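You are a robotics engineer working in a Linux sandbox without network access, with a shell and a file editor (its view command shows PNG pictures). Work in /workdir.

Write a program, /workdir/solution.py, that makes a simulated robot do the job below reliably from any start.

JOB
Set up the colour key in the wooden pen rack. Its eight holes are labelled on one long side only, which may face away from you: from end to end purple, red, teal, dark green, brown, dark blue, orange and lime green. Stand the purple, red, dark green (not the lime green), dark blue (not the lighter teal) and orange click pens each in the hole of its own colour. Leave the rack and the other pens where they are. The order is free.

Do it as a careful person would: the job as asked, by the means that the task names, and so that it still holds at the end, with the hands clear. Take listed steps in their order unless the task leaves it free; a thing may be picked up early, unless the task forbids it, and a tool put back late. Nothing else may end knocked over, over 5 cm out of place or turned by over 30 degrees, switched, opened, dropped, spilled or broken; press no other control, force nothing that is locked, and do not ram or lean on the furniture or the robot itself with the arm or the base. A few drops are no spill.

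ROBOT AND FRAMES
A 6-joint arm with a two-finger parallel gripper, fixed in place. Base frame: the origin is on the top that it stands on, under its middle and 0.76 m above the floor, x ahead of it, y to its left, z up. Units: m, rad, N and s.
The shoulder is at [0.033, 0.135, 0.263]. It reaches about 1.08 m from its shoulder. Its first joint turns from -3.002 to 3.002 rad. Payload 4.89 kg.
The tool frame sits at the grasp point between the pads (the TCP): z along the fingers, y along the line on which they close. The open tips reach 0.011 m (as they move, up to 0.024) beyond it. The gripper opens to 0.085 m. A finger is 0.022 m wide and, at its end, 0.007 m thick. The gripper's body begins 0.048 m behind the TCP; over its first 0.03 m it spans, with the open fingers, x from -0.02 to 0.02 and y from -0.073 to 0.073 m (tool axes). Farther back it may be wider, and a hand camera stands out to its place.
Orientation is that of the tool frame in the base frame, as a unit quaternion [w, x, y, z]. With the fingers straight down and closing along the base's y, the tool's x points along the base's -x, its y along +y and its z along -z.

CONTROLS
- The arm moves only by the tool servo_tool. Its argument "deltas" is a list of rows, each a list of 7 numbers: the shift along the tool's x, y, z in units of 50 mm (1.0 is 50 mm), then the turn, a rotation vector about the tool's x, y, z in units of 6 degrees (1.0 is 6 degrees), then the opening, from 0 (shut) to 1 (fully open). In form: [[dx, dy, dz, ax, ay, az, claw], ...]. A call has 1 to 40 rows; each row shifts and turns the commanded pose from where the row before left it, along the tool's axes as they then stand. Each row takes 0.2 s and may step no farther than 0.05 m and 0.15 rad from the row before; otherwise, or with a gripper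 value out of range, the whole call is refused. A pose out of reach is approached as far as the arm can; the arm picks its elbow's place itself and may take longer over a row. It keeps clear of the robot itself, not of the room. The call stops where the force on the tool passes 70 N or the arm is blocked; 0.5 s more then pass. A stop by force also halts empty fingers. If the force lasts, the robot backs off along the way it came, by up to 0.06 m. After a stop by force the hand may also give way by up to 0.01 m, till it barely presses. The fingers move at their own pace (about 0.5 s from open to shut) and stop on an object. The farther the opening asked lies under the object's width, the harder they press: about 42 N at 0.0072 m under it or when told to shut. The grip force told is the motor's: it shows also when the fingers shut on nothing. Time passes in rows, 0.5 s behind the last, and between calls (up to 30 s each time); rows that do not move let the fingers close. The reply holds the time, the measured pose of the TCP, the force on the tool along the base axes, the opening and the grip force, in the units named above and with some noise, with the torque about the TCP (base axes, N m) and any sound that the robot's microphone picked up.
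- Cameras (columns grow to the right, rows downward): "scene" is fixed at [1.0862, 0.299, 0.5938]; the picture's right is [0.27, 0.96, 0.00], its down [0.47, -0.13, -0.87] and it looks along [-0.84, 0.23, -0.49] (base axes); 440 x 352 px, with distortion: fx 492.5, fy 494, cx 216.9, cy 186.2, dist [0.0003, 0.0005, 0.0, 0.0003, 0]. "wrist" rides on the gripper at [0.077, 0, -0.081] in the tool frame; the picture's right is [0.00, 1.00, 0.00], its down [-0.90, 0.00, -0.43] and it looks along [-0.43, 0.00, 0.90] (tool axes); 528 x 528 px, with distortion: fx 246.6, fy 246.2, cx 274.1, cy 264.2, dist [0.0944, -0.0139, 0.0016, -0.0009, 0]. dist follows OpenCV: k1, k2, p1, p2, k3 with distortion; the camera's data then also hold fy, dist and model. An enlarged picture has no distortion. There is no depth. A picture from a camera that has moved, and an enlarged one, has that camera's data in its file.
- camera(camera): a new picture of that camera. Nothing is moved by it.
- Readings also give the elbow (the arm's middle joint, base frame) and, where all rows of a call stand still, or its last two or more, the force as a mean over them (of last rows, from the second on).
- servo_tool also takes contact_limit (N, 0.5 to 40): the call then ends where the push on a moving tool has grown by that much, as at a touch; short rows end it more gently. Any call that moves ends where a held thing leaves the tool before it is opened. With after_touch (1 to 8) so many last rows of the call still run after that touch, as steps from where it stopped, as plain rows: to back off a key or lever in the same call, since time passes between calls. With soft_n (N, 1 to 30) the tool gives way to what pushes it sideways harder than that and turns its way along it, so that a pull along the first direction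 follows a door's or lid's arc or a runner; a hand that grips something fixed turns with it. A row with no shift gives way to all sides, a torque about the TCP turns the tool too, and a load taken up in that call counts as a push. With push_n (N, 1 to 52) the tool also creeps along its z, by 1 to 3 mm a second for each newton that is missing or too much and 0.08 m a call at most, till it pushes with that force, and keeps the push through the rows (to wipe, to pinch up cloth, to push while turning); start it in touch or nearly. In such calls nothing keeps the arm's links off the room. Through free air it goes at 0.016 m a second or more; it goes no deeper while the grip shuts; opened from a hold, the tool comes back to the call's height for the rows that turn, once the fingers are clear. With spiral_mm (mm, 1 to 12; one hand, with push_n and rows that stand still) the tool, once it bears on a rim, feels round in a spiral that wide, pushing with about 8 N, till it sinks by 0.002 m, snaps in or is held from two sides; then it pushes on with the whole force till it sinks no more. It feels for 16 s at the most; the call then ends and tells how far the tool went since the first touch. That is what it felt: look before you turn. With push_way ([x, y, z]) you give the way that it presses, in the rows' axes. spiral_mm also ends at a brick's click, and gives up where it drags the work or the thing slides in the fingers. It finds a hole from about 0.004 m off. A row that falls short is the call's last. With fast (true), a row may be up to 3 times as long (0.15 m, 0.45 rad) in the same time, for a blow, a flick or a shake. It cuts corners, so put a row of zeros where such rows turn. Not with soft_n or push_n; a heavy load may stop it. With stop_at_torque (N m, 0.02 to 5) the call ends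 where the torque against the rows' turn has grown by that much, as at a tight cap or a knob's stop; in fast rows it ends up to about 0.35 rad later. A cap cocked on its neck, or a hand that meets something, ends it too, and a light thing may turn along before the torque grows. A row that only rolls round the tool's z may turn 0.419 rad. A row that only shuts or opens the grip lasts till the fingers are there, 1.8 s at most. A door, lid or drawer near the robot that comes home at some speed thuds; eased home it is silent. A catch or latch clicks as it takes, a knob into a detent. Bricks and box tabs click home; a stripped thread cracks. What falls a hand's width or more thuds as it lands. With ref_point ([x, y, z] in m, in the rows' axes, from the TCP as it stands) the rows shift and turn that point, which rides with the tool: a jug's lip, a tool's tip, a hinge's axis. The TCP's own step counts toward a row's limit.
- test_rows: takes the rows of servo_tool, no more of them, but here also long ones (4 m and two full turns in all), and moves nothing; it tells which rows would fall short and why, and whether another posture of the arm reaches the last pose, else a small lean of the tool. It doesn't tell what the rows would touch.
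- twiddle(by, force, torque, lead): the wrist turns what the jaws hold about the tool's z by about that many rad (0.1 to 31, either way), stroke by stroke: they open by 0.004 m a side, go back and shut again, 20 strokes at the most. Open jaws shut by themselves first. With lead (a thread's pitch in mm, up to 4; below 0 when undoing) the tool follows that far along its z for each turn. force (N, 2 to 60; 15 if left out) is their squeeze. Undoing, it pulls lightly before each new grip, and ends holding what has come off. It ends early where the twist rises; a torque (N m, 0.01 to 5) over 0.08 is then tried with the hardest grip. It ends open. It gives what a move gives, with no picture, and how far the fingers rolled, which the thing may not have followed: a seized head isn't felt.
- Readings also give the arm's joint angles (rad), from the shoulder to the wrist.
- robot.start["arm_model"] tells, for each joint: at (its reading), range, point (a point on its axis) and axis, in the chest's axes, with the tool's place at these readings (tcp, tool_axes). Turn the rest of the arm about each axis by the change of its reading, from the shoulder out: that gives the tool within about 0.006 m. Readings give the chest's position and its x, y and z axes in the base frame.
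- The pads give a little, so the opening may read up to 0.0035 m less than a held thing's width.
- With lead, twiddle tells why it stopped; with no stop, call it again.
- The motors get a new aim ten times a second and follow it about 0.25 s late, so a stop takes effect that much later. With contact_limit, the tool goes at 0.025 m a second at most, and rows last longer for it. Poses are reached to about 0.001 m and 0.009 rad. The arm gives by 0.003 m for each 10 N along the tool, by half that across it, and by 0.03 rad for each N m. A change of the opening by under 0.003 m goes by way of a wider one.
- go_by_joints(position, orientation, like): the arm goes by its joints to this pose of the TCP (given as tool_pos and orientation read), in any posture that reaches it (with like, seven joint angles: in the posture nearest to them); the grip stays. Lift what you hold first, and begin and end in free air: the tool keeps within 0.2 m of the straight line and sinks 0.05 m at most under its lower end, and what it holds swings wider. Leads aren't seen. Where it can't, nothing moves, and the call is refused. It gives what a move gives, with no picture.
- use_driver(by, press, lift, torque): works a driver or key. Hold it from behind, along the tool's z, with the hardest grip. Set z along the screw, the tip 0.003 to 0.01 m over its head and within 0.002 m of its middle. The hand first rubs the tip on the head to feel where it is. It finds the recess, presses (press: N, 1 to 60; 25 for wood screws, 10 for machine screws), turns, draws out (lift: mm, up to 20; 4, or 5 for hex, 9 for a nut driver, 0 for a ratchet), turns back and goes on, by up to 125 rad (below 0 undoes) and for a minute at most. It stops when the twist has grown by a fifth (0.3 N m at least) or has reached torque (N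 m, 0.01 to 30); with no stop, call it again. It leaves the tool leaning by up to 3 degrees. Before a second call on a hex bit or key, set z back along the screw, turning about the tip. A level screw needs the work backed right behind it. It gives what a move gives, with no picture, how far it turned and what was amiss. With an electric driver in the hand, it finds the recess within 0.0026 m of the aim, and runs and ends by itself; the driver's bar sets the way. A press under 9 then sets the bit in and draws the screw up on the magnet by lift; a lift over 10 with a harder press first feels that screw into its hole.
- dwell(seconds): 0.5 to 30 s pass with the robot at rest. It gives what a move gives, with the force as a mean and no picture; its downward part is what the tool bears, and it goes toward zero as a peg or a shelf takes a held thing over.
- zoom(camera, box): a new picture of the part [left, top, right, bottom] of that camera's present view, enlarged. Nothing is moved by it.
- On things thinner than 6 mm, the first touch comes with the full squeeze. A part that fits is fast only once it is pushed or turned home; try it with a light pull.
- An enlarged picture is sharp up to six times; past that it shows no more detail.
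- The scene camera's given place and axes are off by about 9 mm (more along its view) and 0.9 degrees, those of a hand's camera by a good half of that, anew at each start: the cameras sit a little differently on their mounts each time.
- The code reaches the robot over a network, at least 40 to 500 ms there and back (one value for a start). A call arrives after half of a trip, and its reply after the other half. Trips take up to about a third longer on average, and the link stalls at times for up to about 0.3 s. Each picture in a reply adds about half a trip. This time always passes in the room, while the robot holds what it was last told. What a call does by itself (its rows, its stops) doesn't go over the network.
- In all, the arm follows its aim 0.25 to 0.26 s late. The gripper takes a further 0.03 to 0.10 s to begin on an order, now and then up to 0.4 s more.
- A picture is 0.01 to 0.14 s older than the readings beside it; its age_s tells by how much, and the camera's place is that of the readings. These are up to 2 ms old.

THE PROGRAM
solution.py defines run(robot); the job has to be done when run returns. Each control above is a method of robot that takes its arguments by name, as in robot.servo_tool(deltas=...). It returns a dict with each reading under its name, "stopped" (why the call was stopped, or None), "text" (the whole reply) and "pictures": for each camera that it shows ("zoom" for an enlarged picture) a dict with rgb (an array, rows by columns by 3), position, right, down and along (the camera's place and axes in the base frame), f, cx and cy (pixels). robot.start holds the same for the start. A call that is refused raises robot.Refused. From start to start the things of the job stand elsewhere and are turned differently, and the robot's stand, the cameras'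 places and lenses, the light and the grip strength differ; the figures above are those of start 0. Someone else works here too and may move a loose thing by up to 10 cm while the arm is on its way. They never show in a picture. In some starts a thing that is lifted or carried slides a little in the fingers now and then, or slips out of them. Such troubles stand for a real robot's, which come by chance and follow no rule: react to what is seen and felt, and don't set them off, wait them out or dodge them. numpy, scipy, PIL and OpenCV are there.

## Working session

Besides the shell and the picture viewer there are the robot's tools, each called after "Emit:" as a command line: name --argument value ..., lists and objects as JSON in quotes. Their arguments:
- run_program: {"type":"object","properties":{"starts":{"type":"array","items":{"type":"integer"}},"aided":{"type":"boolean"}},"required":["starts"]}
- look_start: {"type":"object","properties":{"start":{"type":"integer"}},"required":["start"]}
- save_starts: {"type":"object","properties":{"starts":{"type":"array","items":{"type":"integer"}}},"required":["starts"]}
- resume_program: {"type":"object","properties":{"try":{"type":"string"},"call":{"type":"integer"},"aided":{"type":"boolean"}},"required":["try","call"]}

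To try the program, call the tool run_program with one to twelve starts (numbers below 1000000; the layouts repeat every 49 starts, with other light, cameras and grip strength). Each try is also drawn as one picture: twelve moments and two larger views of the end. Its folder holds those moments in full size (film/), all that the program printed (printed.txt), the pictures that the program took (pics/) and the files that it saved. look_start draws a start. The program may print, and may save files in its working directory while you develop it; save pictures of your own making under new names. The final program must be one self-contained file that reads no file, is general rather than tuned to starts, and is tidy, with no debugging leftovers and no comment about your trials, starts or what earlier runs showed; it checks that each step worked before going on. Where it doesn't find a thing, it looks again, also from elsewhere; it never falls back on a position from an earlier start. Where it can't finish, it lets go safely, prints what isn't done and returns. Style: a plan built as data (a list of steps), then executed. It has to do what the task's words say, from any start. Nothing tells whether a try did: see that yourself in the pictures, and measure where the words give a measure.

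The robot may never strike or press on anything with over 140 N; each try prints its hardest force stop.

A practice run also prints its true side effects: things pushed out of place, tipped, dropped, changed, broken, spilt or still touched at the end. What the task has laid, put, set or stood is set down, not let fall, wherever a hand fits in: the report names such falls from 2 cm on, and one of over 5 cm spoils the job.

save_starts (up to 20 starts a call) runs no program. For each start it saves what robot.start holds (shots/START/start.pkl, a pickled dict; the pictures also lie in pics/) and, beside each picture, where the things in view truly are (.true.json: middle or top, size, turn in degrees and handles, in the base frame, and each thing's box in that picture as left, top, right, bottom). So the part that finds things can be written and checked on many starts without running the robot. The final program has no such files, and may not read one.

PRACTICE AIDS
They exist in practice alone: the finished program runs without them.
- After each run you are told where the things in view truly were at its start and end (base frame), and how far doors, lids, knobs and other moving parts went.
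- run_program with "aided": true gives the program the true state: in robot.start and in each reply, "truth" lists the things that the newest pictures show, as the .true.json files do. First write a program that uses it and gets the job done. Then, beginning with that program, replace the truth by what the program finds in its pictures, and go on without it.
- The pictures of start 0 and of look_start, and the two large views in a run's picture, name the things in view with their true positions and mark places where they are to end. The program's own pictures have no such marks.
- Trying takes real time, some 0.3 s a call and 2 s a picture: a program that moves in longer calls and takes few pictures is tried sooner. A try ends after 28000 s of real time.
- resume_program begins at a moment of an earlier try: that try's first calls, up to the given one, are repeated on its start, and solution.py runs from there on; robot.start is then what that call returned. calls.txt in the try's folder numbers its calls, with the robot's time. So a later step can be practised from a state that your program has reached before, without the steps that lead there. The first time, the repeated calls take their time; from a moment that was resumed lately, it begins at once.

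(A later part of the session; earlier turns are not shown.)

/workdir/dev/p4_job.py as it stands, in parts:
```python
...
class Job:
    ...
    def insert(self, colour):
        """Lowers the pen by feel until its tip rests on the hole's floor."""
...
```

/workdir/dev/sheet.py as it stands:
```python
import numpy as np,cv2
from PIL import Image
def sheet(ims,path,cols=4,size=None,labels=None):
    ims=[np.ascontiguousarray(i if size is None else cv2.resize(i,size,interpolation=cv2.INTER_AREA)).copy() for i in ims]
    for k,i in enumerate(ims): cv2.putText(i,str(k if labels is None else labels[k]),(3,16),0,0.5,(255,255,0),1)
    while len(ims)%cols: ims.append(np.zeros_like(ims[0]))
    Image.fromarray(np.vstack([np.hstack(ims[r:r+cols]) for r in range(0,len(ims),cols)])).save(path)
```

```bash
cd /workdir && cat dev/p4_job.py
```

```text
# ---------------------------------------------------------------- the steps

# Parts of the hand camera's picture, as shares of its size: left, top, right, bottom.
AHEAD_LEFT, AHEAD, AHEAD_RIGHT = (0, 0, 0.55, 0.55), (0.225, 0, 0.775, 0.55), (0.45, 0, 1, 0.55)
WIDE, BELOW = (0.17, 0, 0.83, 0.66), (0.25, 0.25, 0.75, 0.75)
FINGERS, PEN_TIP = (0.08, 0.05, 0.92, 0.89), (0.18, 0.02, 0.82, 0.66)

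# Places for the hand camera: along the rack, in front of it and height (m), then turn and tilt (degrees).
OVER_DESK = [(0.03, 0.14, 0.46, 0, 8), (0.24, 0.14, 0.40, -80, 8), (-0.16, 0.16, 0.40, 80, 8)]
OVER_RACK, BEHIND_RACK = (0, 0, 0.30, 0, 8), (0, -0.12, 0.30, 180, 12)
BEFORE_RACK = [(0, 0.16, 0.29, 0, 38), (0, 0.24, 0.19, 180, -55),
               (0.07, 0.22, 0.19, 200, -55), (-0.07, 0.22, 0.19, 160, -55)]
AROUND_PEN = [(0.08, -0.02, 0.31, 0, 0), (0, 0.11, 0.31, 0, 20), (-0.08, -0.02, 0.31, 0, 0)]


class Job:
    """The steps of the job. Each raises Trouble unless it has seen or felt that it worked."""

    def __init__(self, robot):
        self.robot, self.arm = robot, Arm(robot)
        self.desk = Desk(self.arm)
        self.mount = Mount(np.zeros(3), np.zeros(3), np.zeros(3))
        self.overviews = self.look_around()
        self.front = None      # the yaw that the rack's side toward the scene camera faces
        self.back = None       # the yaw that the wrist lies toward while a pen goes in
        self.held = None       # the held pen in the tool frame
        self.colour = None     # its colour
        self.offered = set()   # the colours that have been brought over their holes
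        self.homes = {}        # where other pens lay that had to be lifted off a wanted one, by colour

    # Looking and getting about.

    def look(self, part):
        rows, columns = np.shape(self.robot.start["pictures"]["wrist"]["rgb"])[:2]
        box = [round(share * size) for share, size in zip(part, (columns, rows, columns, rows))]
        picture = self.robot.zoom(camera="wrist", box=box)["pictures"]["zoom"]
        return self.mount.view(picture, self.arm.pose, self.arm.opening)

    def look_from(self, places, parts=(AHEAD,), about=None):
        """Goes to each of these camera places, about the rack or a point, that is in reach, and yields the views."""
        x, y, _ = self.desk.rack if about is None else about
        for along, ahead, height, swivel, tilt in places:
            place = Rack(x, y, self.front).to_base([ahead, along, height])
            pose = Pose(np.zeros(3), self.front + np.pi + swivel * DEG, tilt * DEG).placing(self.arm.camera, place)
            if self.arm.reaches(pose):
                self.travel(pose)
                self.open_wide()
                yield from map(self.look, parts)

    def look_around(self):
        """Yields the scene camera's view, then both cameras' views with the hand at places round the base."""
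        yield View.as_given(self.robot.start["pictures"]["scene"])
        for bearing in np.array([30, 60, 85, 45, 0, -30, -60]) * DEG:
            self.arm.move(self.arm.pose.raised_to(LOOK_Z), Pose(0.6 * heading(bearing) + 0.36 * UP, np.pi))
            yield View.as_given(self.robot.camera(camera="scene")["pictures"]["scene"])
            yield self.look(WIDE)

    def open_wide(self):
        if self.arm.opening < FULL_OPEN - 0.005:
            self.arm.grip(FULL_OPEN)

    def travel(self, goal):
        """Goes straight up, across with the fingers down at the least height that leaves room, and down."""
        arm = self.arm
        for z in np.arange(0.08, 0.36, 0.03):
            sheer = min(z, LOOK_Z)
            first, last = arm.pose.raised_to(sheer), goal.raised_to(sheer)
            stops = [first, arm.linkage.eased(first).raised_to(z), arm.linkage.eased(last).raised_to(z), last]
            across = [pose for pose in arm.route(*stops) or [] if pose.p[2] > sheer - 0.001]
            if across and self.desk.room(across, round(arm.opening, 2), held=self.held) > 0.02:
                return arm.move(*stops, goal)
        raise Trouble("there is no free way for the hand")

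    def note_pens(self, view):
        for colour in LYING_HUES.keys() - self.desk.standing:
            pen = PenFinder(view, colour).lying()
            if pen:
                self.desk.lying[colour] = pen

    def stands(self, view, colour):
        return PenFinder(view, colour, UPRIGHT_HUES).stands_in(self.desk.rack.mouth(colour))

    def check_hold(self):
        if not self.arm.holds_pen():
            raise Trouble("the fingers do not hold the pen")

    def over_hole(self, colour, up, away=0.0):
        """The pose with the held pen's tip so far above its hole's mouth and back from it."""
        return upright_pose(self.held, self.back, self.desk.rack.mouth(colour) + up * UP + away * heading(self.back))

    def look_past_tip(self, colour):
        """Measures anew how the pen sits in the fingers and where its hole is."""
        self.check_hold()
        view, known = self.look(PEN_TIP), self.desk.rack
        held = PenFinder(view, colour, UPRIGHT_HUES).in_hand(self.held)
        if held is None:
            raise Trouble("the pen does not show in the fingers")
        self.held = held
        rack = refine_rack(view, known)
        gap = count_off(view, rack).gap(known) if rack else np.inf
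        if gap > 0.008 and label_match(view, known) < 0.6:
            raise Trouble("the rack is not where it was")
        if 0.003 < gap <= 0.008:
            self.desk.rack = rack

    # Steps that get to know the desk.

    def spot_rack(self):
        """Finds the rack roughly. A second attempt goes on with the next viewpoint."""
        rack = next(filter(None, map(find_rack, self.overviews)), None)
        if rack is None:
            raise Trouble("the rack does not show")
        side = np.sign(rack.to_rack(self.robot.start["pictures"]["scene"]["position"])[1])
        self.desk.rack, self.front = rack, rack.yaw + side * np.pi / 2

    def survey(self):
        """Calibrates the hand camera, measures the rack, reads its labels and maps the pens and all else."""
        desk = self.desk
        views = [*self.look_from(OVER_DESK, (AHEAD_LEFT, AHEAD_RIGHT)), *self.look_from([BEFORE_RACK[0], OVER_RACK])]
        self.mount = calibrate([View.as_given(view.picture, view.tool) for view in views])
        views = [self.mount.view(view.picture, view.tool, FULL_OPEN) for view in views]
        rack = next(filter(None, map(find_rack, views[::-1])), None)
        if rack is None:
            raise Trouble("the rack does not show from close by")
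        self.front = rack.yaw + np.sign(wrap(self.front - rack.yaw)) * np.pi / 2
        desk.rack = rack
        desk.rack = self.read_labels(views)
        for view in views:
            self.note_pens(view)
        plane = grid(rack.to_base([0, 0, 0]) - 0.45, rack.to_base([0, 0, 0]) + 0.45, 0.0, 0.0015)
        raised, bare = relief(views, plane)
        desk.clutter = cKDTree(raised[desk.distance(raised * [1, 1, 0]) > 0.015])
        amid = ndimage.distance_transform_edt(ndimage.binary_closing(bare, iterations=15), 0.0015) > 0.05
        desk.spots = plane[::12, ::12][amid[::12, ::12]] + PEN_RADIUS * UP

    def read_labels(self, views):
        """The rack, turned the way round that its labels tell."""
        for view in itertools.chain(views[::-1], self.look_from([*BEFORE_RACK[1:], BEHIND_RACK])):
            for rack in (self.desk.rack, self.desk.rack.reversed()):
                if label_match(view, rack) > label_match(view, rack.reversed()) + 0.45:
                    return rack
        raise Trouble("the rack's labels cannot be read")

    def inspect_rack(self):
        """Looks where the rack is now and which pens stand in their holes."""
        desk, seen, found = self.desk, set(), False
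        for view in self.look_from(BEFORE_RACK):
            rack = find_rack(view) or refine_rack(view, desk.rack)
            if rack:
                rack = rack if np.cos(rack.yaw - desk.rack.yaw) > 0 else rack.reversed()
                if rack.gap(desk.rack) > 0.003:
                    self.front, desk.rack = self.front + wrap(rack.yaw - desk.rack.yaw), rack
                seen |= {colour for colour in self.offered if self.stands(view, colour)}
                found = True
                if seen | desk.lying.keys() >= self.offered:
                    break
        if not found:
            raise Trouble("the rack does not show")
        missing, desk.standing = desk.standing - seen, seen
        if missing:
            raise Trouble("a pen is no longer in its hole")

    # Handling a lying pen.

    def search(self, colour):
        """Looks over the desk from one place after another until the pen's place is known."""
        views = self.look_from([*OVER_DESK, OVER_RACK], (AHEAD_LEFT, AHEAD, AHEAD_RIGHT))
        while colour not in self.desk.lying:
            view = next(views, None)
            if view is None:
                raise Trouble("the pen does not show anywhere")
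            self.note_pens(view)

    def gauge(self, colour):
        """Measures from three sides how a pen, and those that cross it, lie in space."""
        desk = self.desk
        views = list(self.look_from(AROUND_PEN, (WIDE,), desk.lying[colour].middle))
        for other in (colour, *desk.crossing(colour)):
            sightings = [(view.place, pen) for view in views if (pen := PenFinder(view, other).lying())]
            if len(sightings) > 1:
                desk.lying[other] = triangulate(sightings)

    def take(self, colour, grasp):
        """Comes down round the pen, centres on it by sight, feels for the desk top and shuts the fingers."""
        arm, desk = self.arm, self.desk
        if grasp is None:
            raise Trouble("the hand cannot get at the pen")
        pose = grasp_pose(desk.lying[colour], *grasp)
        if not arm.route(pose.raised_to(LOOK_Z)):
            self.travel(pose.raised_to(LOOK_Z))
        arm.grip(PICK_OPEN)
        arm.move(pose.raised_to(LOOK_Z), pose.shifted(0.035 * UP))
        arm.settle(pose.shifted(0.016 * UP))
        pen = PenFinder(self.look(FINGERS), colour).refine(desk.lying.pop(colour), grasp not in STANDING_GRASPS)
        if pen is None:
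            raise Trouble("the pen is not between the fingers")
        desk.lying[colour] = pen
        pose = grasp_pose(pen, *grasp)
        arm.settle(pose.shifted(0.014 * UP))
        # A raised pen that is to be laid down is held by the very fingertips, so that it will not drop and roll.
        shallow = pen.middle[2] > PEN_RADIUS and grasp not in STANDING_GRASPS
        arm.feel(pose if shallow else pose.shifted(-0.003 * UP))
        if arm.pose.p[2] > pose.p[2] + 0.004:
            raise Trouble("the fingers meet something before they are round the pen")
        if pose.roll:
            arm.grip(0.014)
            arm.feel(arm.pose.shifted(-0.003 * UP))
        arm.grip(0.0)
        held = desk.lying.pop(colour).to_tool(arm.pose)
        if not arm.holds_pen():
            arm.grip(PICK_OPEN)
            raise Trouble("the fingers did not shut on the pen")
        self.held, self.colour = Pen(held.middle * [1, 0, 1], unit(held.way * [1, 0, 1])), colour

    def set_down(self, pose):
        """Lowers the held pen by feel at this pose, and lets go."""
        arm = self.arm
        self.travel(pose.shifted(0.03 * UP))
        arm.feel(pose.shifted(-0.005 * UP))
        self.check_hold()
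        self.desk.lying[self.colour], self.held = self.held.to_base(pose), None
        arm.grip(0.016)

    def lay_down(self):
        """Sets the held pen down on a free part of the desk top."""
        self.check_hold()
        pose = laying_pose(self.desk, self.colour, self.held)
        if pose is None:
            raise Trouble("there is no free place for the pen")
        self.set_down(pose)

    # Steps for one pen.

    def find_pen(self, colour):
        """Brings the hand over the pen, until the pen shows there just as expected."""
        desk = self.desk
        for _ in range(4):
            self.search(colour)
            grasp = choose_grasp(desk, colour) or shifting_grasp(desk, colour) or SHIFTING_GRASPS[0]
            self.travel(grasp_pose(desk.lying[colour], *grasp).raised_to(LOOK_Z))
            self.open_wide()
            expected = desk.lying.pop(colour).flat()
            self.note_pens(self.look(BELOW))
            if colour in desk.lying and desk.tangled(colour):
                return self.gauge(colour)
            if colour in desk.lying and desk.lying[colour].gap(expected) < 0.012:
                return
        raise Trouble("the pen does not stay in one place")

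    def uncover(self, colour):
        """Lays aside any pen that lies on top of this one."""
        desk = self.desk
        for other, height in desk.crossing(colour).items():
            if height > 0.003:
                if other not in WANTED:
                    self.homes.setdefault(other, desk.lying[other].flat())
                self.take(other, shifting_grasp(desk, other))
                self.lay_down()
                self.find_pen(colour)

    def make_handy(self, colour):
        """Lays the pen elsewhere if it cannot be taken up for standing where it is."""
        if not choose_grasp(self.desk, colour):
            self.take(colour, shifting_grasp(self.desk, colour))
            self.lay_down()
            self.find_pen(colour)

    def pick_up(self, colour):
        """Takes the pen so that its front stays free for the hole."""
        self.take(colour, choose_grasp(self.desk, colour))

    def carry(self, colour):
        """Turns the pen tip down in front of the rack and brings it over its hole, from the roomiest side."""
        arm, desk = self.arm, self.desk

        def merit(back):
            tips = [desk.rack.mouth(colour) + up * UP + away * heading(back)
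                    for up, away in ((RACK_FLOOR - RACK_TOP, 0), (-0.02, 0), (0.02, 0), (0.02, 0.02), (0.04, 0.14))]
            poses = [upright_pose(self.held, back, tip) for tip in tips]
            if not (arm.reaches(poses[0]) and arm.reaches(poses[-1])):
                return -np.inf
            return min(desk.room(poses, RELEASE_OPEN), 0.008) - 0.0005 * abs(back - self.front)

        self.back = max(self.front + np.arange(-40, 41, 10) * DEG, key=merit)
        self.travel(self.over_hole(colour, 0.04, 0.14))
        self.look_past_tip(colour)
        arm.move(self.over_hole(colour, 0.03, 0.05))
        self.look_past_tip(colour)
        arm.move(self.over_hole(colour, 0.03, 0.04), self.over_hole(colour, 0.025))

    def insert(self, colour):
        """Lowers the pen by feel until its tip rests on the hole's floor."""
        arm = self.arm
        self.offered.add(colour)
        for away in (0, 0, 0.005, -0.005, 0.01, -0.01):
            arm.settle(self.over_hole(colour, 0.016))
            self.look_past_tip(colour)
            arm.settle(self.over_hole(colour, 0.01, away))
            touched = any(arm.feel(self.over_hole(colour, up, away)) for up in (0.004, -0.004, -0.014, -0.056))
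            self.check_hold()
            if touched and self.held.to_base(arm.pose).point(PEN_HALF)[2] < RACK_FLOOR + 0.012:
                return
            arm.move(arm.pose.raised_to(self.over_hole(colour, 0.02).p[2]), step=0.015)
        raise Trouble("the pen does not go down its hole")

    def let_go(self, colour):
        """Opens the fingers, draws them back and looks whether the pen stands."""
        arm, desk = self.arm, self.desk
        arm.grip(RELEASE_OPEN)
        self.held = None
        desk.standing.add(colour)
        arm.move(arm.pose.shifted(0.06 * heading(self.back) + 0.035 * UP), step=0.02)
        if not self.stands(self.look(PEN_TIP), colour):
            raise Trouble("the pen does not show in its hole")

    # Steps at the end.

    def put_back(self):
        """Returns the other pens that were laid aside to where they lay."""
        desk = self.desk
        for colour, home in list(self.homes.items()):
            self.find_pen(colour)
            if desk.lying[colour].gap(home) > 0.02:
                tidied = desk.at_the_end(colour, home)
                grasp = choose_grasp(desk, colour, [g for g in PLAIN_GRASPS if choose_grasp(tidied, colour, [g])])
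                self.take(colour, grasp)
                self.set_down(grasp_pose(home, *grasp))
                self.find_pen(colour)
            if desk.lying[colour].gap(home) > 0.02:
                raise Trouble(f"the {colour} pen is not back in its place")
            del self.homes[colour]

    def give_up(self):
        """Lowers a pen that is still held until it rests on something, lets go and lifts the hand away."""
        arm = self.arm
        if self.held is not None:
            arm.feel(arm.pose._replace(p=at_height(arm.pose.p, 0.0)))
            arm.grip(RELEASE_OPEN)
        arm.move(arm.pose.raised_to(LOOK_Z + 0.02))


# ---------------------------------------------------------------- the plan

Step = namedtuple("Step", "action arguments", defaults=((),))
PEN_STEPS = [Job.find_pen, Job.uncover, Job.make_handy, Job.pick_up, Job.carry, Job.insert, Job.let_go]
TRIES = 7


def pen_order(desk, failures):
    """The pens still to do: first lost ones and those that standing pens would hem in, last those that
    lying pens do and those that keep failing."""
    def rank(colour):
        if colour not in desk.lying:
            return 0
        if not choose_grasp(desk.at_the_end(colour, desk.lying[colour]), colour, EASY_GRASPS):
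            return 1 if shifting_grasp(desk, colour) else 3
        return 2 if choose_grasp(desk, colour, EASY_GRASPS) else 3

    left = [colour for colour in WANTED[::-1] if colour not in desk.standing and failures[colour] < TRIES]
    return sorted(left, key=lambda colour: (failures[colour] // 3, rank(colour)))


def make_plan(job, failures):
    """The steps that lead on from what is known now. Failures are counted by pen, or else by step."""
    if job.desk.spots is None:
        plan = [Step(Job.spot_rack), Step(Job.survey)]
    else:
        plan = [Step(Job.lay_down)] if job.held is not None else []
        plan += [Step(Job.inspect_rack)] if failures else []
        plan += [Step(action, (colour,)) for colour in pen_order(job.desk, failures) for action in PEN_STEPS]
        plan += [Step(Job.put_back), Step(Job.inspect_rack)]
    return [Step(Job.give_up)] if any(failures[step.action] >= TRIES for step in plan) else plan


def execute(job, plan, failures):
    """Carries out the steps up to the first that fails, and tells whether all of them worked."""
    for action, arguments in plan:
        try:
            if job.desk.standing.isdisjoint(arguments):
                action(job, *arguments)
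        except (Trouble, job.robot.Refused, ValueError, cv2.error) as trouble:
            print(f"{action.__name__}({', '.join(arguments)}): {trouble}")
            failures.update(arguments or [action])
            if job.arm.opening < PEN_RADIUS:
                job.held = None
            return False
    return True


def run(robot):
    job, failures, ended = Job(robot), Counter(), False
    while not ended:
        plan = make_plan(job, failures)
        worked = execute(job, plan, failures)
        ended = plan[-1].action is Job.give_up or (worked and plan[-1].action is Job.inspect_rack)
    undone = [f"the {colour} pen is not in its hole" for colour in WANTED if colour not in job.desk.standing]
    undone += [f"the {colour} pen is not back in its place" for colour in job.homes]
    print(f"Not done: {'; '.join(undone)}." if undone else "All five pens stand in their holes.")
```

```bash
cd /workdir && cat dev/h.py; ls runs/019_start33/pics | grep png | tr '\n' ' '; ls runs/019_start33/film; cat runs/019_start33/printed.txt; cat dev/p3_desk.py
```

```text
import sys,pickle,time,glob,os; sys.path.insert(0,'dev')
from sheet import sheet
for f in sorted(glob.glob('dev/p[0-9]*.py')): exec(compile(open(f).read(),f,'exec'))
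np.set_printoptions(precision=2,suppress=True,linewidth=170)
TN={'purple':'purple','red':'red','dark green':'green','dark blue':'blue','orange':'orange','lime green':'lime green','teal':'teal'}
def tool(c):
    w,x,y,z=c['state']['orientation']; return Pose.from_axes(np.array(c['state']['tool_pos']),Rotation.from_quat([x,y,z,w]).as_matrix())
def load(d): return pickle.load(open(d+'/log.pkl','rb'))
RUNS=[d for d in sorted(glob.glob('runs/*')) if d[5:8]>='008' and os.path.exists(d+'/log.pkl')]
def views(d,pick=lambda i,c: True):
    L=load(d); m=Mount(*L[-1]['mount'])
    for i,c in enumerate(L):
        if not pick(i,c): continue
        v=m.view(c['pic'],tool(c),c['state']['opening']); v.tag,_,v.col=c['tag'].partition(' '); v.T={t['name']:t for t in c['truth']}; v.opening=c['state']['opening']; v.run=d[14:]; v.c=c; v.i=i
        v.rack=c['rack'] and Rack(*c['rack'])
        yield v
def tpen(v,col):
    t=v.T[TN[col]+' click pen']; b=v.T.get(TN[col]+' pen button')
    return Pen(np.array(t['centre']),unit(np.array(b['axis'])) if b else heading(t['yaw']*DEG))
def show(d,idx,path='dev/a.png',cols=4,size=(380,380)):
    L=load(d); sheet([L[i]['pic']['rgb'] for i in idx],path,cols,size,['%d %s'%(i,L[i]['tag']) for i in idx])
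class Fake:
    def __init__(s,n): s.start=pickle.load(open('shots/%d/start.pkl'%n,'rb'))
000_scene.png 000_wrist.png 002_zoom.png 004_zoom.png 007_zoom.png 008_zoom.png 011_zoom.png 012_zoom.png 015_zoom.png 017_zoom.png 020_zoom.png 023_zoom.png 025_zoom.png 028_zoom.png 034_zoom.png 046_zoom.png 053_zoom.png 060_zoom.png 062_zoom.png 065_zoom.png 075_zoom.png 079_zoom.png 083_zoom.png 092_zoom.png 094_zoom.png 097_zoom.png 110_zoom.png 113_zoom.png 119_zoom.png 125_zoom.png 127_zoom.png 131_zoom.png 140_zoom.png 144_zoom.png 148_zoom.png 156_zoom.png 158_zoom.png 163_zoom.png 173_zoom.png 177_zoom.png 182_zoom.png 189_zoom.png 191_zoom.png 197_zoom.png 206_zoom.png 210_zoom.png 216_zoom.png 227_zoom.png 229_zoom.png 00_0s.png
01_18s.png
02_76s.png
03_98s.png
04_126s.png
05_151s.png
06_180s.png
07_217s.png
08_260s.png
09_307s.png
10_376s.png
11_429s.png
All five pens stand in their holes.


# ---------------------------------------------------------------- the desk and the room on it

@dataclass
class Desk:
    """What is known of the things on the desk."""

    arm: Arm
    rack: Rack = None
    lying: dict = field(default_factory=dict)    # the pens on the desk top, by colour
    standing: set = field(default_factory=set)   # the colours that stand in the rack
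    clutter: cKDTree = None                      # points on all other things
    spots: np.ndarray = None                     # points amid bare desk top

    def distance(self, points, but=None):
        """Each point's distance from the nearest thing other than the pen named `but`."""
        nearest = self.rack.distance(points)
        for colour, pen in self.lying.items():
            if colour != but:
                nearest = np.minimum(nearest, pen.distance(points))
        for colour in self.standing - {but}:
            upright = Pen(at_height(self.rack.mouth(colour), RACK_FLOOR + PEN_HALF + 0.003), -UP)
            lean = 0.002 + 0.07 * np.clip(points[..., 2] - RACK_TOP, 0, 0.09)
            nearest = np.minimum(nearest, upright.distance(points) - lean)
        if self.clutter is not None:
            nearest = np.minimum(nearest, self.clutter.query(points, distance_upper_bound=0.08)[0] - 0.002)
        return nearest

    def room(self, poses, opening, but=None, held=None):
        """The least gap that the arm, the hand and a pen held in it leave at any of the poses. The
        fingertips alone may come down to the desk top."""
        outline = hand_outline(opening, self.arm.camera)
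        fingertip = outline[:, 2] > -0.02
        if held is not None:
            outline = np.vstack([outline, held.point(ALONG_PEN)])
            fingertip = np.r_[fingertip, np.zeros(len(ALONG_PEN), bool)]
        points = np.array([pose.to_base(outline) for pose in poses])
        spine = np.array([self.arm.linkage.spine(pose) for pose in poses])
        return min(self.distance(points, but).min(), points[:, ~fingertip, 2].min(),
                   min(self.distance(spine, but).min(), spine[..., 2].min()) - LINK_RADIUS)

    def tangled(self, colour):
        """Whether the pen, seen from above, overlaps something else."""
        curtain = self.lying[colour].flat().point(ALONG_PEN) + np.arange(0, 0.06, 0.004)[:, None, None] * UP
        return self.distance(curtain, colour).min() < 0.003

    def crossing(self, colour):
        """The pens that cross this one, each with its height over it."""
        heights = {other: pen.height_over(self.lying[colour]) for other, pen in self.lying.items() if other != colour}
        return {other: height for other, height in heights.items() if height is not None}

    def at_the_end(self, colour, pen):
        """The desk as it will be with this pen lying and all the other wanted ones in the rack."""
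        lying = {other: self.lying[other] for other in self.lying.keys() - WANTED}
        return replace(self, lying={**lying, colour: pen}, standing=set(WANTED))


def grasp_pose(pen, s, tilt, roll, twist):
    """The pose with the fingertips down beside the pen, their lowest edge at its place s."""
    rise = np.arcsin(pen.way[2]) * np.cos(twist * DEG)
    pose = Pose(np.zeros(3), yaw_of(pen.way) + twist * DEG, tilt * DEG + rise, roll * DEG)
    depth = (PEN_RADIUS - (PICK_OPEN / 2 + FINGER_THICK) * abs(np.sin(pose.roll))) / np.cos(pose.roll)
    down = turn(heading(pose.yaw) * pose.roll) @ -UP
    return pose.placing([-np.sign(tilt) * FINGER_HALF, 0, FINGER_END], pen.point(s) + depth * down)


def ranked(*choices):
    """All combinations of the keys of some {value: cost} tables, the cheapest first."""
    return sorted(itertools.product(*choices), key=lambda keys: sum(c[k] for c, k in zip(choices, keys)))


# Place on the pen (m), then tilt, roll and twist (degrees), each with its cost. Standing grasps leave the
# pen's front free for the hole; shifting grasps only serve to lay it somewhere handier.
STANDING_GRASPS = ranked({-0.018: 0, -0.012: 1, -0.024: 1, -0.007: 3, -0.034: 4, -0.045: 5},
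                         {30: 0, 22: 1.2, 40: 2.2}, {0: 0, 5: 2.5, -5: 2.5},
                         {0: 0, 5: 1.5, -5: 1.5, 10: 3, -10: 3, 14: 6, -14: 6})
SHIFTING_GRASPS = ranked({0.0: 0, 0.015: 0.5, -0.013: 0.6, 0.04: 2, -0.03: 3, -0.05: 4, -0.062: 7},
                         {0: 0, 15: 1, 30: 2, 45: 3}, {0: 0, 6: 2, -6: 2, 11: 5, -11: 5, 15: 9, -15: 9},
                         {0: 0, 10: 1.5, -10: 1.5, 180: 3})
EASY_GRASPS = STANDING_GRASPS[:40]
PLAIN_GRASPS = [(s, tilt, roll, twist) for s, tilt, roll, twist in SHIFTING_GRASPS if roll == twist % 180 == 0]


def choose_grasp(desk, colour, grasps=STANDING_GRASPS, gap=0.003):
    """The first of the grasps that is in reach, leaves this gap all the way down and does not swing the
    pen against anything as the fingers shut; or None."""
    pen = desk.lying[colour]

    def swings_clear(s, twist):
        way = turn(wrap(2 * twist * DEG) / 2 * UP) @ pen.way
        gaps = [desk.distance(pen.point(s) + np.outer(ALONG_PEN - s, w), colour).min() for w in (pen.way, way)]
        return gaps[1] > min(gaps[0], PEN_RADIUS) - 0.001

    for s, tilt, roll, twist in grasps:
        pose = grasp_pose(pen, s, tilt, roll, twist)
        way_down = (pose.shifted(UP * z) for z in (0, 0.01, 0.025, 0.05, 0.08, 0.11))
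        if (desk.arm.reaches(pose) and desk.arm.reaches(pose.raised_to(LOOK_Z)) and swings_clear(s, twist)
                and all(desk.room([p], PICK_OPEN, colour) >= gap for p in way_down)):
            return s, tilt, roll, twist
    return None


def shifting_grasp(desk, colour):
    """A grasp that serves to lay the pen elsewhere, if need be with no gap to spare; or None."""
    return choose_grasp(desk, colour, SHIFTING_GRASPS, 0.002) or choose_grasp(desk, colour, SHIFTING_GRASPS, -0.001)


def laying_pose(desk, colour, held):
    """A pose that lays the held pen on bare desk top, where a standing grasp fits; or None."""
    here, options = desk.arm.pose, []
    for change in np.arange(-180, 180, 30) * DEG:
        level = Pose(np.zeros(3), here.yaw + change, np.arctan(held.way[2] / held.way[0]))
        outlines = desk.spots[:, None] + np.outer(ALONG_PEN, level.axes @ held.way)
        merits = (np.minimum(desk.distance(outlines).min(1), 0.05)
                  - 0.03 * np.linalg.norm(desk.spots - here.p, axis=1) - 0.002 * abs(change))
        options += [(merits[i], level.placing(held.middle, desk.spots[i])) for i in np.argsort(-merits)[:25]]
    for _, pose in sorted(options, key=lambda option: -option[0]):
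        if desk.room([pose, pose.shifted(0.04 * UP)], PICK_OPEN) > 0.008 and desk.arm.reaches(pose):
            if choose_grasp(desk.at_the_end(colour, held.to_base(pose)), colour, STANDING_GRASPS[:1], 0.008):
                return pose
    return None


def upright_pose(held, back, tip):
    """The pose that holds the pen tip down at `tip`, with the wrist lying toward the yaw `back`."""
    return Pose(np.zeros(3), back, np.arctan2(-held.way[0], held.way[2])).placing(held.point(PEN_HALF), tip)
```

```bash
cd /workdir && cat dev/p1_base.py
```

```text
"""Stands five click pens, tip down, each in the rack hole that bears its colour."""
import functools
import itertools
from collections import Counter, namedtuple
from dataclasses import dataclass, field, replace

import cv2
import numpy as np
from scipy import ndimage
from scipy.optimize import least_squares
from scipy.spatial import cKDTree
from scipy.spatial.transform import Rotation

DEG = np.pi / 180
UP = np.array([0.0, 0.0, 1.0])

LABELS = ["purple", "red", "teal", "dark green", "brown", "dark blue", "orange", "lime green"]
WANTED = ["purple", "red", "dark green", "dark blue", "orange"]
# Hues, each with how far off it may be (degrees). Labels and upright pens are tinged by the wood.
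LYING_HUES = {"purple": (259, 17), "red": (357, 14), "teal": (199, 20), "dark green": (153, 26),
              "dark blue": (231, 14), "orange": (25, 16), "lime green": (111, 28)}
UPRIGHT_HUES = {"purple": (268, 30), "red": (357, 14), "teal": (190, 24), "dark green": (142, 32),
                "dark blue": (234, 20), "orange": (24, 16), "lime green": (93, 28)}

# The rack. Its x runs along the holes, from purple to lime green.
RACK_TOP, RACK_FLOOR = 0.058, 0.010
RACK_HALF_LENGTH, RACK_HALF_WIDTH, FOOT_HALF_WIDTH = 0.110, 0.019, 0.036
HOLE_HALF, LABEL_Z = 0.007, 0.044
HOLE_X = (np.arange(8) - 3.5) * 0.026

# A pen. Places on it count from its middle toward its tip.
PEN_RADIUS, PEN_HALF = 0.005, 0.067
SLEEVE_START, SLEEVE_END, CONE_RADIUS = 0.0262, 0.0555, 0.0042
ALONG_PEN = np.linspace(-0.072, PEN_HALF, 36)

# The hand.
FULL_OPEN, PICK_OPEN, RELEASE_OPEN = 0.085, 0.022, 0.021
FINGER_END, FINGER_HALF, FINGER_THICK = 0.024, 0.011, 0.007
PINCH_POINT = np.array([-0.007, 0.0, 0.021])
LINK_RADIUS = 0.052
LOOK_Z = 0.20


class Trouble(Exception):
    """A step did not work."""


# ---------------------------------------------------------------- geometry

def unit(v):
    return v / np.linalg.norm(v, axis=-1, keepdims=True)


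def heading(yaw):
    return np.array([np.cos(yaw), np.sin(yaw), 0.0])


def yaw_of(v):
    return np.arctan2(v[1], v[0])


def wrap(angle):
    return (angle + np.pi) % (2 * np.pi) - np.pi


def turn(vector):
    return cv2.Rodrigues(np.asarray(vector, float))[0]


def turn_vector(matrix):
    return Rotation.from_matrix(matrix).as_rotvec()


def at_height(point, z):
    return np.array([point[0], point[1], z])


class Pose(namedtuple("Pose", "p yaw tilt roll", defaults=(0.0, 0.0))):
    """A tool pose. The camera's side faces `yaw`, the fingers are raised that way from
    straight down by `tilt`, and the whole is rolled about that level line by `roll`."""

    @classmethod
    def from_axes(cls, p, axes):
        side = axes[:, 1]
        yaw = yaw_of(side) + np.pi / 2
        ahead = heading(yaw)
        return cls(p, yaw, np.arctan2(ahead @ axes[:, 2], ahead @ axes[:, 0]), -np.arcsin(side[2]))

    @property
    def axes(self):
        c, s = np.cos(self.tilt), np.sin(self.tilt)
        tilted = np.array([[c, 0, s], [0, -1, 0], [s, 0, -c]])
        return turn(self.yaw * UP) @ turn([self.roll, 0, 0]) @ tilted

    def to_base(self, points):
        return self.p + np.asarray(points) @ self.axes.T

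    def shifted(self, by):
        return self._replace(p=self.p + by)

    def raised_to(self, z):
        return self._replace(p=at_height(self.p, max(z, self.p[2])))

    def placing(self, tool_point, place):
        """The pose, turned as this one, that brings a point of the tool to a place."""
        return self._replace(p=place - self.axes @ tool_point)


def between(a, b, step=0.04, angle=0.12):
    """Evenly spaced poses from a (left out) to b."""
    change = np.subtract(b[1:], a[1:])
    swing = np.hypot(change[0], change[1]) + abs(change[2])
    count = int(np.ceil(max(np.linalg.norm(b.p - a.p) / step, swing / angle, 1)))
    return [Pose(a.p + t * (b.p - a.p), *(a[1:] + t * change)) for t in np.arange(1, count + 1) / count]


class Pen(namedtuple("Pen", "middle way")):
    """A pen's middle and the unit vector toward its tip."""

    def point(self, s):
        return self.middle + np.multiply.outer(s, self.way)

    def distance(self, points):
        s = np.clip((points - self.middle) @ self.way, ALONG_PEN[0], ALONG_PEN[-1])
        return np.linalg.norm(points - self.point(s), axis=-1) - PEN_RADIUS

    def gap(self, other):
        """How far its parts are, at most, from those of another pose."""
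        return np.linalg.norm(self.point(ALONG_PEN) - other.point(ALONG_PEN), axis=1).max()

    def flat(self):
        return Pen(at_height(self.middle, PEN_RADIUS), heading(yaw_of(self.way)))

    def height_over(self, other):
        """How much higher it is than another pen where the two cross; None if they do not."""
        gaps = other.flat().distance(self.flat().point(ALONG_PEN))
        crossing = self.point(ALONG_PEN[gaps.argmin()])
        return (crossing - other.point((crossing - other.middle) @ other.way))[2] if gaps.min() < 0.004 else None

    def to_base(self, pose):
        return Pen(pose.to_base(self.middle), pose.axes @ self.way)

    def to_tool(self, pose):
        return Pen((self.middle - pose.p) @ pose.axes, self.way @ pose.axes)


class Rack(namedtuple("Rack", "x y yaw")):
    def to_base(self, points):
        return np.asarray(points) @ turn(self.yaw * UP).T + [self.x, self.y, 0]

    def to_rack(self, points):
        return (np.asarray(points) - [self.x, self.y, 0]) @ turn(self.yaw * UP)

    def reversed(self):
        return self._replace(yaw=wrap(self.yaw + np.pi))

    def mouth(self, colour):
        return self.to_base([HOLE_X[LABELS.index(colour)], 0, RACK_TOP])

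    def gap(self, other):
        """How far its holes are, at most, from those of another pose."""
        return max(np.linalg.norm(self.mouth(colour) - other.mouth(colour)) for colour in LABELS)

    def distance(self, points):
        local = self.to_rack(points)
        local[..., :2] = np.abs(local[..., :2])
        blocks = [(RACK_HALF_LENGTH, RACK_HALF_WIDTH, RACK_TOP), (RACK_HALF_LENGTH, FOOT_HALF_WIDTH, RACK_FLOOR)]
        return np.min([np.linalg.norm(np.maximum(local - b, 0), axis=-1) + np.minimum((local - b).max(-1), 0)
                       for b in blocks], axis=0)


def finger_outline(opening):
    """Points on the outside of one finger and its links, in the tool frame."""
    g = opening / 2
    # z, half size along x, outer y and inner y
    levels = np.array([[-0.080, 0.020, 0.062 + g / 4, 0.008],
                       [-0.060, 0.019, 0.063 + g / 4, 0.008],
                       [-0.023, 0.015, g + 0.031, g],
                       [-0.013, 0.012, g + 0.013, g],
                       [FINGER_END, FINGER_HALF, g + FINGER_THICK, g]])
    points = []
    for z in np.linspace(levels[0, 0], FINGER_END, 27):
        x, outer, inner = (np.interp(z, levels[:, 0], column) for column in levels.T[1:])
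        points += [(i * x, outer, z) for i in (-1, -0.5, 0, 0.5, 1)]
        points += [(i * x, y, z) for i in (-1, 1) for y in np.arange(inner, outer - 0.004, 0.009)]
    return np.array(points)


@functools.lru_cache
def hand_outline(opening, camera):
    """Points on the outside of the fingers, the wrist and the hand camera, in the tool frame."""
    finger = finger_outline(opening)
    wrist = [(0.039 * np.cos(a), 0.044 * np.sin(a), z)
             for a in np.arange(0, 360, 15) * DEG for z in np.arange(-0.070, -0.25, -0.012)]
    housing = camera + 0.02 * np.array(list(itertools.product((-1, 0, 1), repeat=3)))
    return np.vstack([finger, finger * [1, -1, 1], wrist, housing])


# ---------------------------------------------------------------- the arm

Posture = namedtuple("Posture", "bearing lean bend roll fold pivots")


class Linkage:
    """The arm's links, with the elbow up and the wrist down as at the start."""

    # The upper arm leans back no farther than this, since no camera shows what is behind it.
    LEAN_BACK = -0.13

    def __init__(self, start):
        model, chest_axes = start["arm_model"], np.array(start["chest axes"])
        *pivots, tcp = start["chest position"] + np.array([*model["point"], model["tcp"]]) @ chest_axes
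        side, along = np.array(model["axis"])[[1, 6]] @ chest_axes
        self.base = pivots[0]
        self.upper_arm, self.forearm = np.linalg.norm(np.cross(np.diff(pivots[2:5], axis=0), side), axis=1)
        self.offset, self.inset = (pivots[5] - self.base) @ side, (pivots[5] - pivots[4]) @ side
        self.hand, self.knuckle = (tcp - pivots[5]) @ along, (tcp - pivots[5]) @ unit(np.cross(along, side))
        self.most_bend, self.most_roll = np.array(model["range"])[[3, 6], 1] - 5 * DEG

    def posture(self, pose):
        """The joints at a tool pose; `fold` is zero where the wrist's first and last axes line up."""
        x, y, z = pose.axes.T
        knuckle = pose.p - self.hand * z
        out = knuckle - self.base
        bearing = yaw_of(out) - np.arcsin(min(self.offset / np.hypot(*out[:2]), 1))
        ahead, side = heading(bearing), heading(bearing + np.pi / 2)
        across = np.cross(z, side)
        wrist = knuckle - self.knuckle * unit(across)
        r, h, a, b = (wrist - self.base) @ ahead, wrist[2] - self.base[2], self.upper_arm, self.forearm
        bend = np.arccos(np.clip((r * r + h * h - a * a - b * b) / (2 * a * b), -1, 1))
        lean = np.arctan2(r, h) - np.arctan2(b * np.sin(bend), a + b * np.cos(bend))
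        elbow = self.base + a * (np.sin(lean) * ahead + np.cos(lean) * UP)
        return Posture(bearing, lean, bend, np.arctan2(across @ y, -across @ x), np.linalg.norm(across),
                       np.array([elbow, wrist - self.inset * side, wrist, knuckle]))

    def allows(self, posture, margin):
        """Whether all joints but the last keep this far from their limits."""
        return (0.25 + 3 * margin < posture.bend < self.most_bend - 0.02 - 2 * margin
                and posture.lean > self.LEAN_BACK + margin and posture.fold > 0.25 + margin)

    def spine(self, pose):
        """The centres of balls of LINK_RADIUS that hold the lower forearm and the wrist."""
        pivots = self.posture(pose).pivots
        shares = [np.linspace(0.5, 1, 7), np.linspace(-0.25, 1, 6), np.linspace(-0.3, 1.3, 7)]
        return np.vstack([a + np.outer(share, b - a) for a, b, share in zip(pivots, pivots[1:], shares)])

    def wound(self, pose):
        """The pose with its yaw counted so that turning between two such yaws suits the last joint."""
        posture = self.posture(pose)
        about = posture.bearing + np.pi - posture.roll
        return pose._replace(yaw=about + wrap(pose.yaw - about))

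    def eased(self, pose):
        """A pose near by, with the fingers straight down, that is well within the joints' limits."""
        out = at_height(pose.p - self.base, 0)
        span = np.array([0.58, 0.95]) * (self.upper_arm + self.forearm)
        place = pose.p - out + unit(out) * np.clip(np.linalg.norm(out), *span)
        unrolled, leeway = self.posture(Pose(place, 0.0)).bearing + np.pi, self.most_roll - 0.1
        return Pose(place, np.clip(self.wound(pose).yaw, unrolled - leeway, unrolled + leeway))


class Arm:
    """Moves the tool and the fingers."""

    def __init__(self, robot):
        self.robot, self.linkage = robot, Linkage(robot.start)
        self._read(robot.start)
        self.asked_opening = min(self.opening, FULL_OPEN)
        self.camera = tuple((robot.start["pictures"]["wrist"]["position"] - self.pose.p) @ self.pose.axes)

    def _read(self, reply):
        w, x, y, z = reply["orientation"]
        axes = Rotation.from_quat([x, y, z, w]).as_matrix()
        self.pose = self.linkage.wound(Pose.from_axes(np.array(reply["tool_pos"]), axes))
        self.opening, self.stopped = reply["opening"], reply.get("stopped")

    def reaches(self, pose):
        """Whether the pose is within easy reach."""
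        posture = self.linkage.posture(pose)
        return self.linkage.allows(posture, 0.06) and abs(posture.roll) < self.linkage.most_roll - 0.025

    def route(self, *stops, step=0.04):
        """The path from here through the poses in straight lines; None if the arm cannot follow it."""
        path = [self.pose]
        for stop in stops:
            path += between(path[-1], self.linkage.wound(stop), step)
        allowed = [self.linkage.allows(self.linkage.posture(pose), 0.0) for pose in path]
        return path[1:] if allowed[-1] and allowed == sorted(allowed) else None

    def _send(self, path, rest=0, **options):
        """Runs the tool along a path, then rests for some rows. Tells whether it got through."""
        if path is None:
            raise Trouble("the way is out of the arm's reach")
        claw, limit = self.asked_opening / FULL_OPEN, self.linkage.most_roll - 0.005
        rolls = np.unwrap([self.linkage.posture(pose).roll for pose in [self.pose, *path]])[1:]
        place, axes, rows = self.pose.p, self.pose.axes, []
        for pose, excess in zip(path, rolls - np.clip(rolls, -limit, limit)):
            aim = pose.axes @ turn([0, 0, -excess])
            rows.append([*((pose.p - place) @ axes / 0.05), *(turn_vector(axes.T @ aim) / (6 * DEG)), claw])
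            place, axes = pose.p, aim
        rows = np.array(rows + [[0] * 6 + [claw]] * rest).tolist()
        for first in range(0, len(rows), 40):
            self._read(self.robot.servo_tool(deltas=rows[first:first + 40], **options))
            if self.stopped:
                return False
        return True

    def move(self, *stops, step=0.04):
        """Goes through the poses in straight lines and comes to rest."""
        if not self._send(self.route(*stops, step=step), rest=3):
            raise Trouble(self.stopped)

    def settle(self, goal, within=0.0008):
        """Goes to a pose close by, and corrects what the arm misses it by."""
        for _ in range(4):
            self.move(goal, step=0.015)
            if np.linalg.norm(self.pose.p - goal.p) < within:
                break

    def feel(self, goal, force=3.0):
        """Creeps toward a pose, and tells whether the tool touched something on the way."""
        touched = not self._send(self.route(goal, step=0.003), contact_limit=force)
        if touched and "blocked" in self.stopped:
            raise Trouble(self.stopped)
        return touched

    def grip(self, opening):
        self.asked_opening = opening
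        self._send([], rest=3)

    def holds_pen(self):
        return PEN_RADIUS <= self.opening < 2 * PEN_RADIUS + 0.0045
```

Emit:
look_start --start 33

```text
time: 0.0
tool_pos: [0.1068, 0.4916, 0.3014]
orientation: [0.0, 0.0, 1.0, 0.0]
force: [-0.6, -0.8, 0.7]
wrist_torque: [-0.02, -0.05, -0.01]
opening: 0.0854
finger_force: 0.0
joint angles: [1.201, 0.026, 0.0, 1.922, 1.948, 1.571, 1.201]
elbow: [0.0582, 0.0145, 0.6884]
chest position: [-0.0, -0.0002, 0.2631]
chest axes: [[1.0, 0.0004, 0.0], [-0.0004, 1.0, 0.0], [0.0, 0.0, 1.0]]
pictures: runs/020_start33/pics/000_scene.png, runs/020_start33/pics/000_wrist.png
```

```bash
cd /workdir && cat dev/sheet.py; python - <<'E'
import sys; sys.path.insert(0,'dev')
from sheet import sheet
from PIL import Image
import numpy as np
n=['020','023','025','028','034','046','210','216','227']
sheet([np.array(Image.open(f'runs/019_start33/pics/{i}_zoom.png').convert('RGB')) for i in n],'dev/a.png',3,(480,480),n)
E
cat runs/019_start33/pics/227_zoom.json
```

```text
import numpy as np,cv2
from PIL import Image
def sheet(ims,path,cols=4,size=None,labels=None):
    ims=[np.ascontiguousarray(i if size is None else cv2.resize(i,size,interpolation=cv2.INTER_AREA)).copy() for i in ims]
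    for k,i in enumerate(ims): cv2.putText(i,str(k if labels is None else labels[k]),(3,16),0,0.5,(255,255,0),1)
    while len(ims)%cols: ims.append(np.zeros_like(ims[0]))
    Image.fromarray(np.vstack([np.hstack(ims[r:r+cols]) for r in range(0,len(ims),cols)])).save(path)
{"position": [0.1643, 0.7968, 0.304], "right": [0.9425, 0.3229, -0.0864], "down": [0.3284, -0.9425, 0.0607], "along": [-0.0618, -0.0857, -0.9944], "f": 504.7, "cx": 282.8, "cy": 264.9, "age_s": 0.053}
```

View /workdir/dev/a.png

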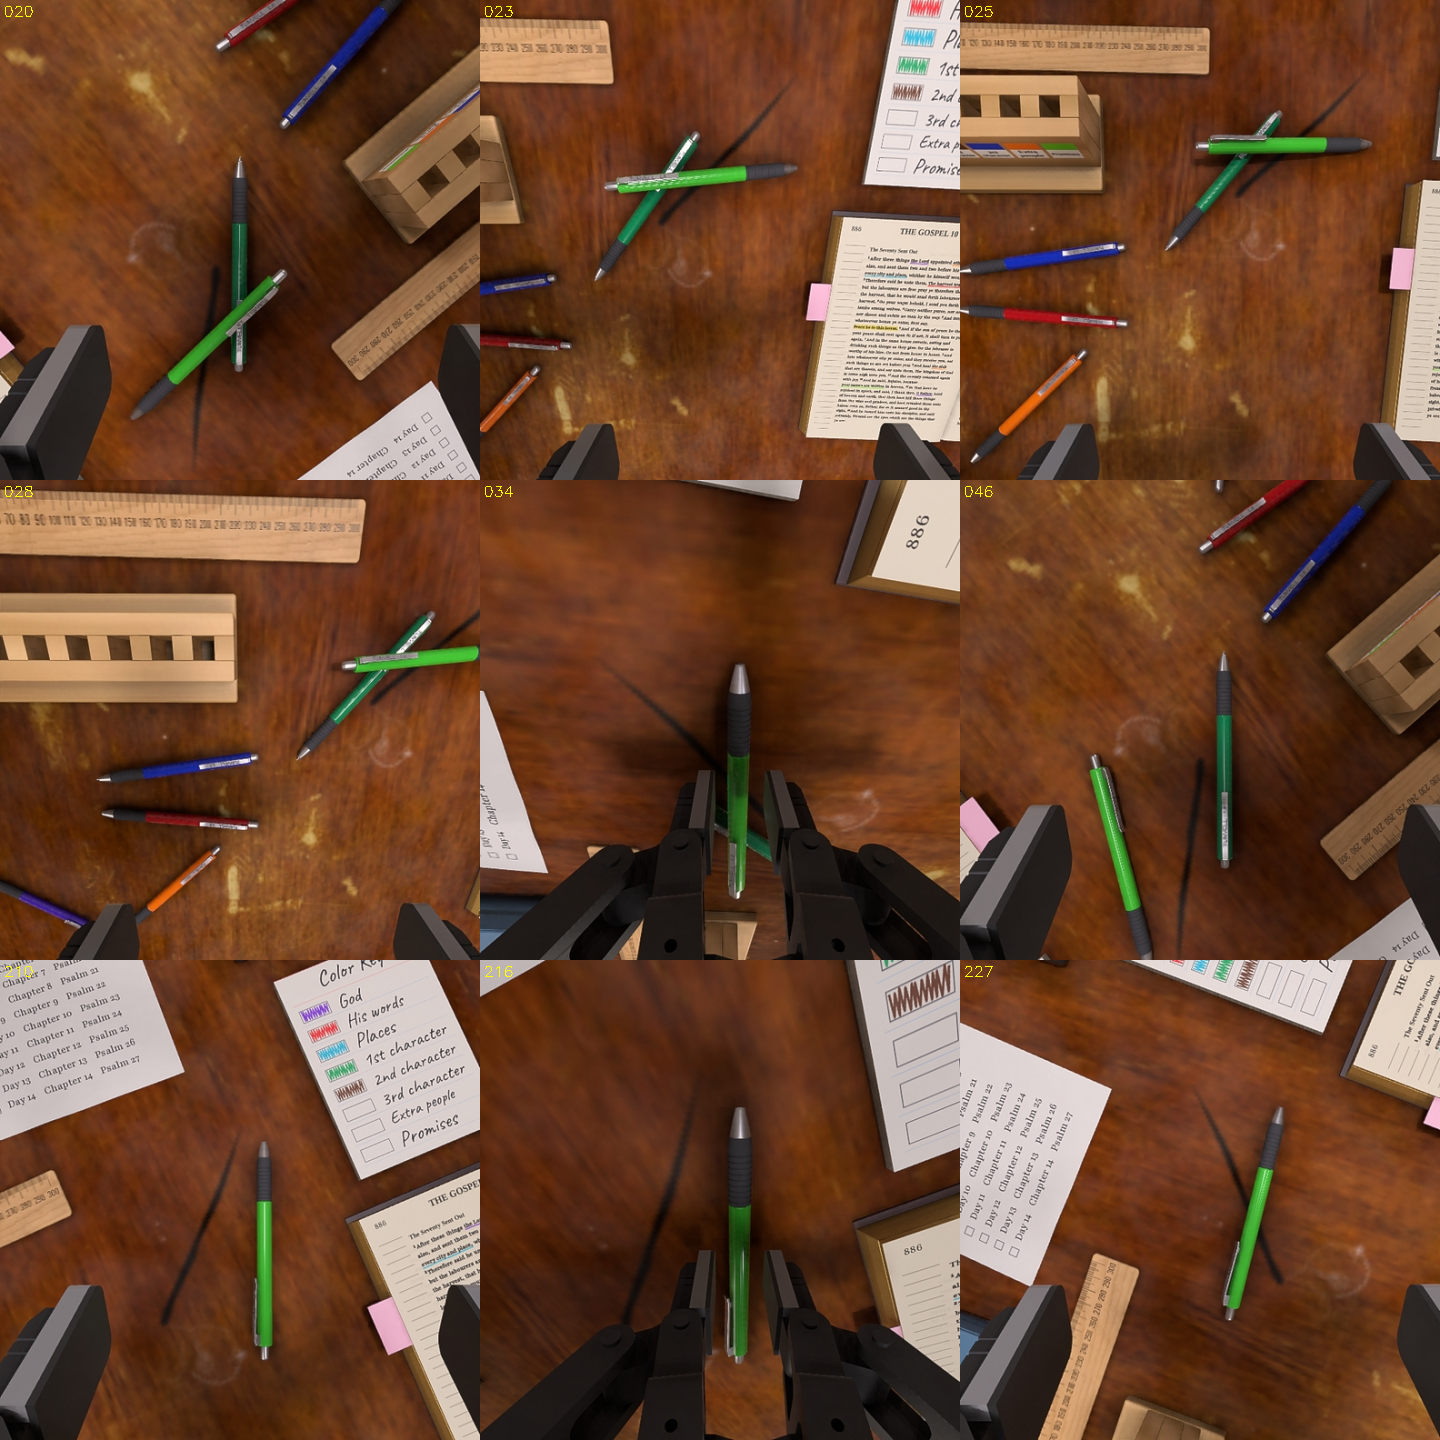

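```bash
cd /workdir && cat dev/build.sh; cat dev/spy.py 2>/dev/null | head -80; cat > solution.py <<'E'
def run(robot):
    for name in ("scene", "wrist"):
        r = robot.camera(camera=name)
        for t in r["truth"]:
            if "lime" in t["name"]:
                print(name, t)
E
```

```text
cd /workdir
cat dev/p1_base.py dev/p2a_view.py dev/p2b_find.py dev/p3_desk.py dev/p4_job.py | grep -v '#DBG' > solution.py
[ "$1" = spy ] && cat dev/spy.py >> solution.py
python3 -c "import solution" && wc -l solution.py

import pickle, traceback
np.set_printoptions(precision=1,suppress=True,linewidth=160)
TN={'purple':'purple','red':'red','dark green':'green','dark blue':'blue','orange':'orange','lime green':'lime green','teal':'teal'}
_run=run; LOG=[]; JOB=[]; LAST={}; CUR=['','']
_look=Job.look; _init=Job.__init__; _tip=Job.look_past_tip
def look(self,part):
    rows, columns = np.shape(self.robot.start["pictures"]["wrist"]["rgb"])[:2]
    box = [round(share * size) for share, size in zip(part, (columns, rows, columns, rows))]
    c=self.robot.zoom(camera="wrist", box=box); arm=self.arm
    LOG.append(dict(tag=' '.join(CUR),part=part,pic=c['pictures']['zoom'],truth=c.get('truth',[]),state={k:v for k,v in arm.state.items() if k not in('pictures','truth')},mount=tuple(self.mount),held=self.held and tuple(self.held),rack=self.desk.rack and tuple(self.desk.rack),lying={k:tuple(v) for k,v in self.desk.lying.items()}))
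    for t in c.get('truth',[]):
        if 'centre' not in t or 'button' in t['name'] or 'clip' in t['name']: continue
        n=t['name']; p=np.array(t['centre']); mine=self.held is not None and n==TN[self.colour]+' click pen'
        if mine: LAST.pop(n,None); continue
        if n in LAST and np.linalg.norm(p-LAST[n])>0.004: print('  ~moved',n,CUR,round(arm.state['time']),LAST[n]*1000,p*1000)
        LAST[n]=p
    return self.mount.view(c['pictures']['zoom'], arm.pose, arm.opening)
def tip(self,colour):
    h,r=self.held,self.desk.rack; _tip(self,colour)
    d=(self.held.point(PEN_HALF)-h.point(PEN_HALF))*1000
    T={t['name']:t for t in LOG[-1]['truth']}; e=np.zeros(3)
    if TN[colour]+' click pen' in T: e=(self.held.to_base(self.arm.pose).middle-T[TN[colour]+' click pen']['centre'])*1000
    if np.linalg.norm(d)>2 or np.linalg.norm(e)>3: print('  ~slid',len(LOG)-1,CUR,d,round(np.cross(h.way,self.held.way)[1]/DEG,1),'err',e)
    if r is not self.desk.rack: print('  ~rack',len(LOG)-1,CUR,np.subtract(self.desk.rack,r)*1000)
_rd=Arm._read; SEEN=set()
def rd(self,reply):
    self.state=reply; _rd(self,reply)
    for l in reply['text'].split('\n'):
        if 'leant' in l or 'sound' in l or 'heard' in l: print('  ~~',CUR,round(reply['time']),l)
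    if self.stopped and 'as was asked' not in self.stopped and self.stopped[17:40] not in SEEN: print('  ~~stop',CUR,self.stopped); SEEN.add(self.stopped[17:40])
Arm._read=rd
_take=Job.take
def take(self,colour,grasp):
    if grasp not in STANDING_GRASPS[:12]: print('  ~grasp',CUR,colour,grasp)
    _take(self,colour,grasp); LAST.pop(TN[colour]+' click pen',None)
_gauge=Job.gauge
def gauge(self,colour):
    _gauge(self,colour); T={t['name']:t for t in LOG[-1]['truth']}
    for c in (colour,*self.desk.crossing(colour)):
        p=self.desk.lying[c]; t=T.get(TN[c]+' click pen')
        print('  ~gauge',len(LOG)-1,c,p.middle*1000,round(np.arcsin(p.way[2])/DEG,1),t and np.array(t['centre'])*1000)
Job.take=take; Job.gauge=gauge
Job.look=look; Job.look_past_tip=tip
def execute(job, plan, failures, _e=execute):
    for step in plan:
        CUR[:]=[step.action.__name__,''.join(step.arguments)]
        if not _e(job,[step],failures): print('  ~at',round(job.arm.state['time']),'pic',len(LOG)-1,job.arm.pose.p*1000,job.arm.opening); return False
    return True
def run(robot):
    try: _run(robot)
    except Exception: print(traceback.format_exc()[-900:])
    pickle.dump(LOG,open('log.pkl','wb'))
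```

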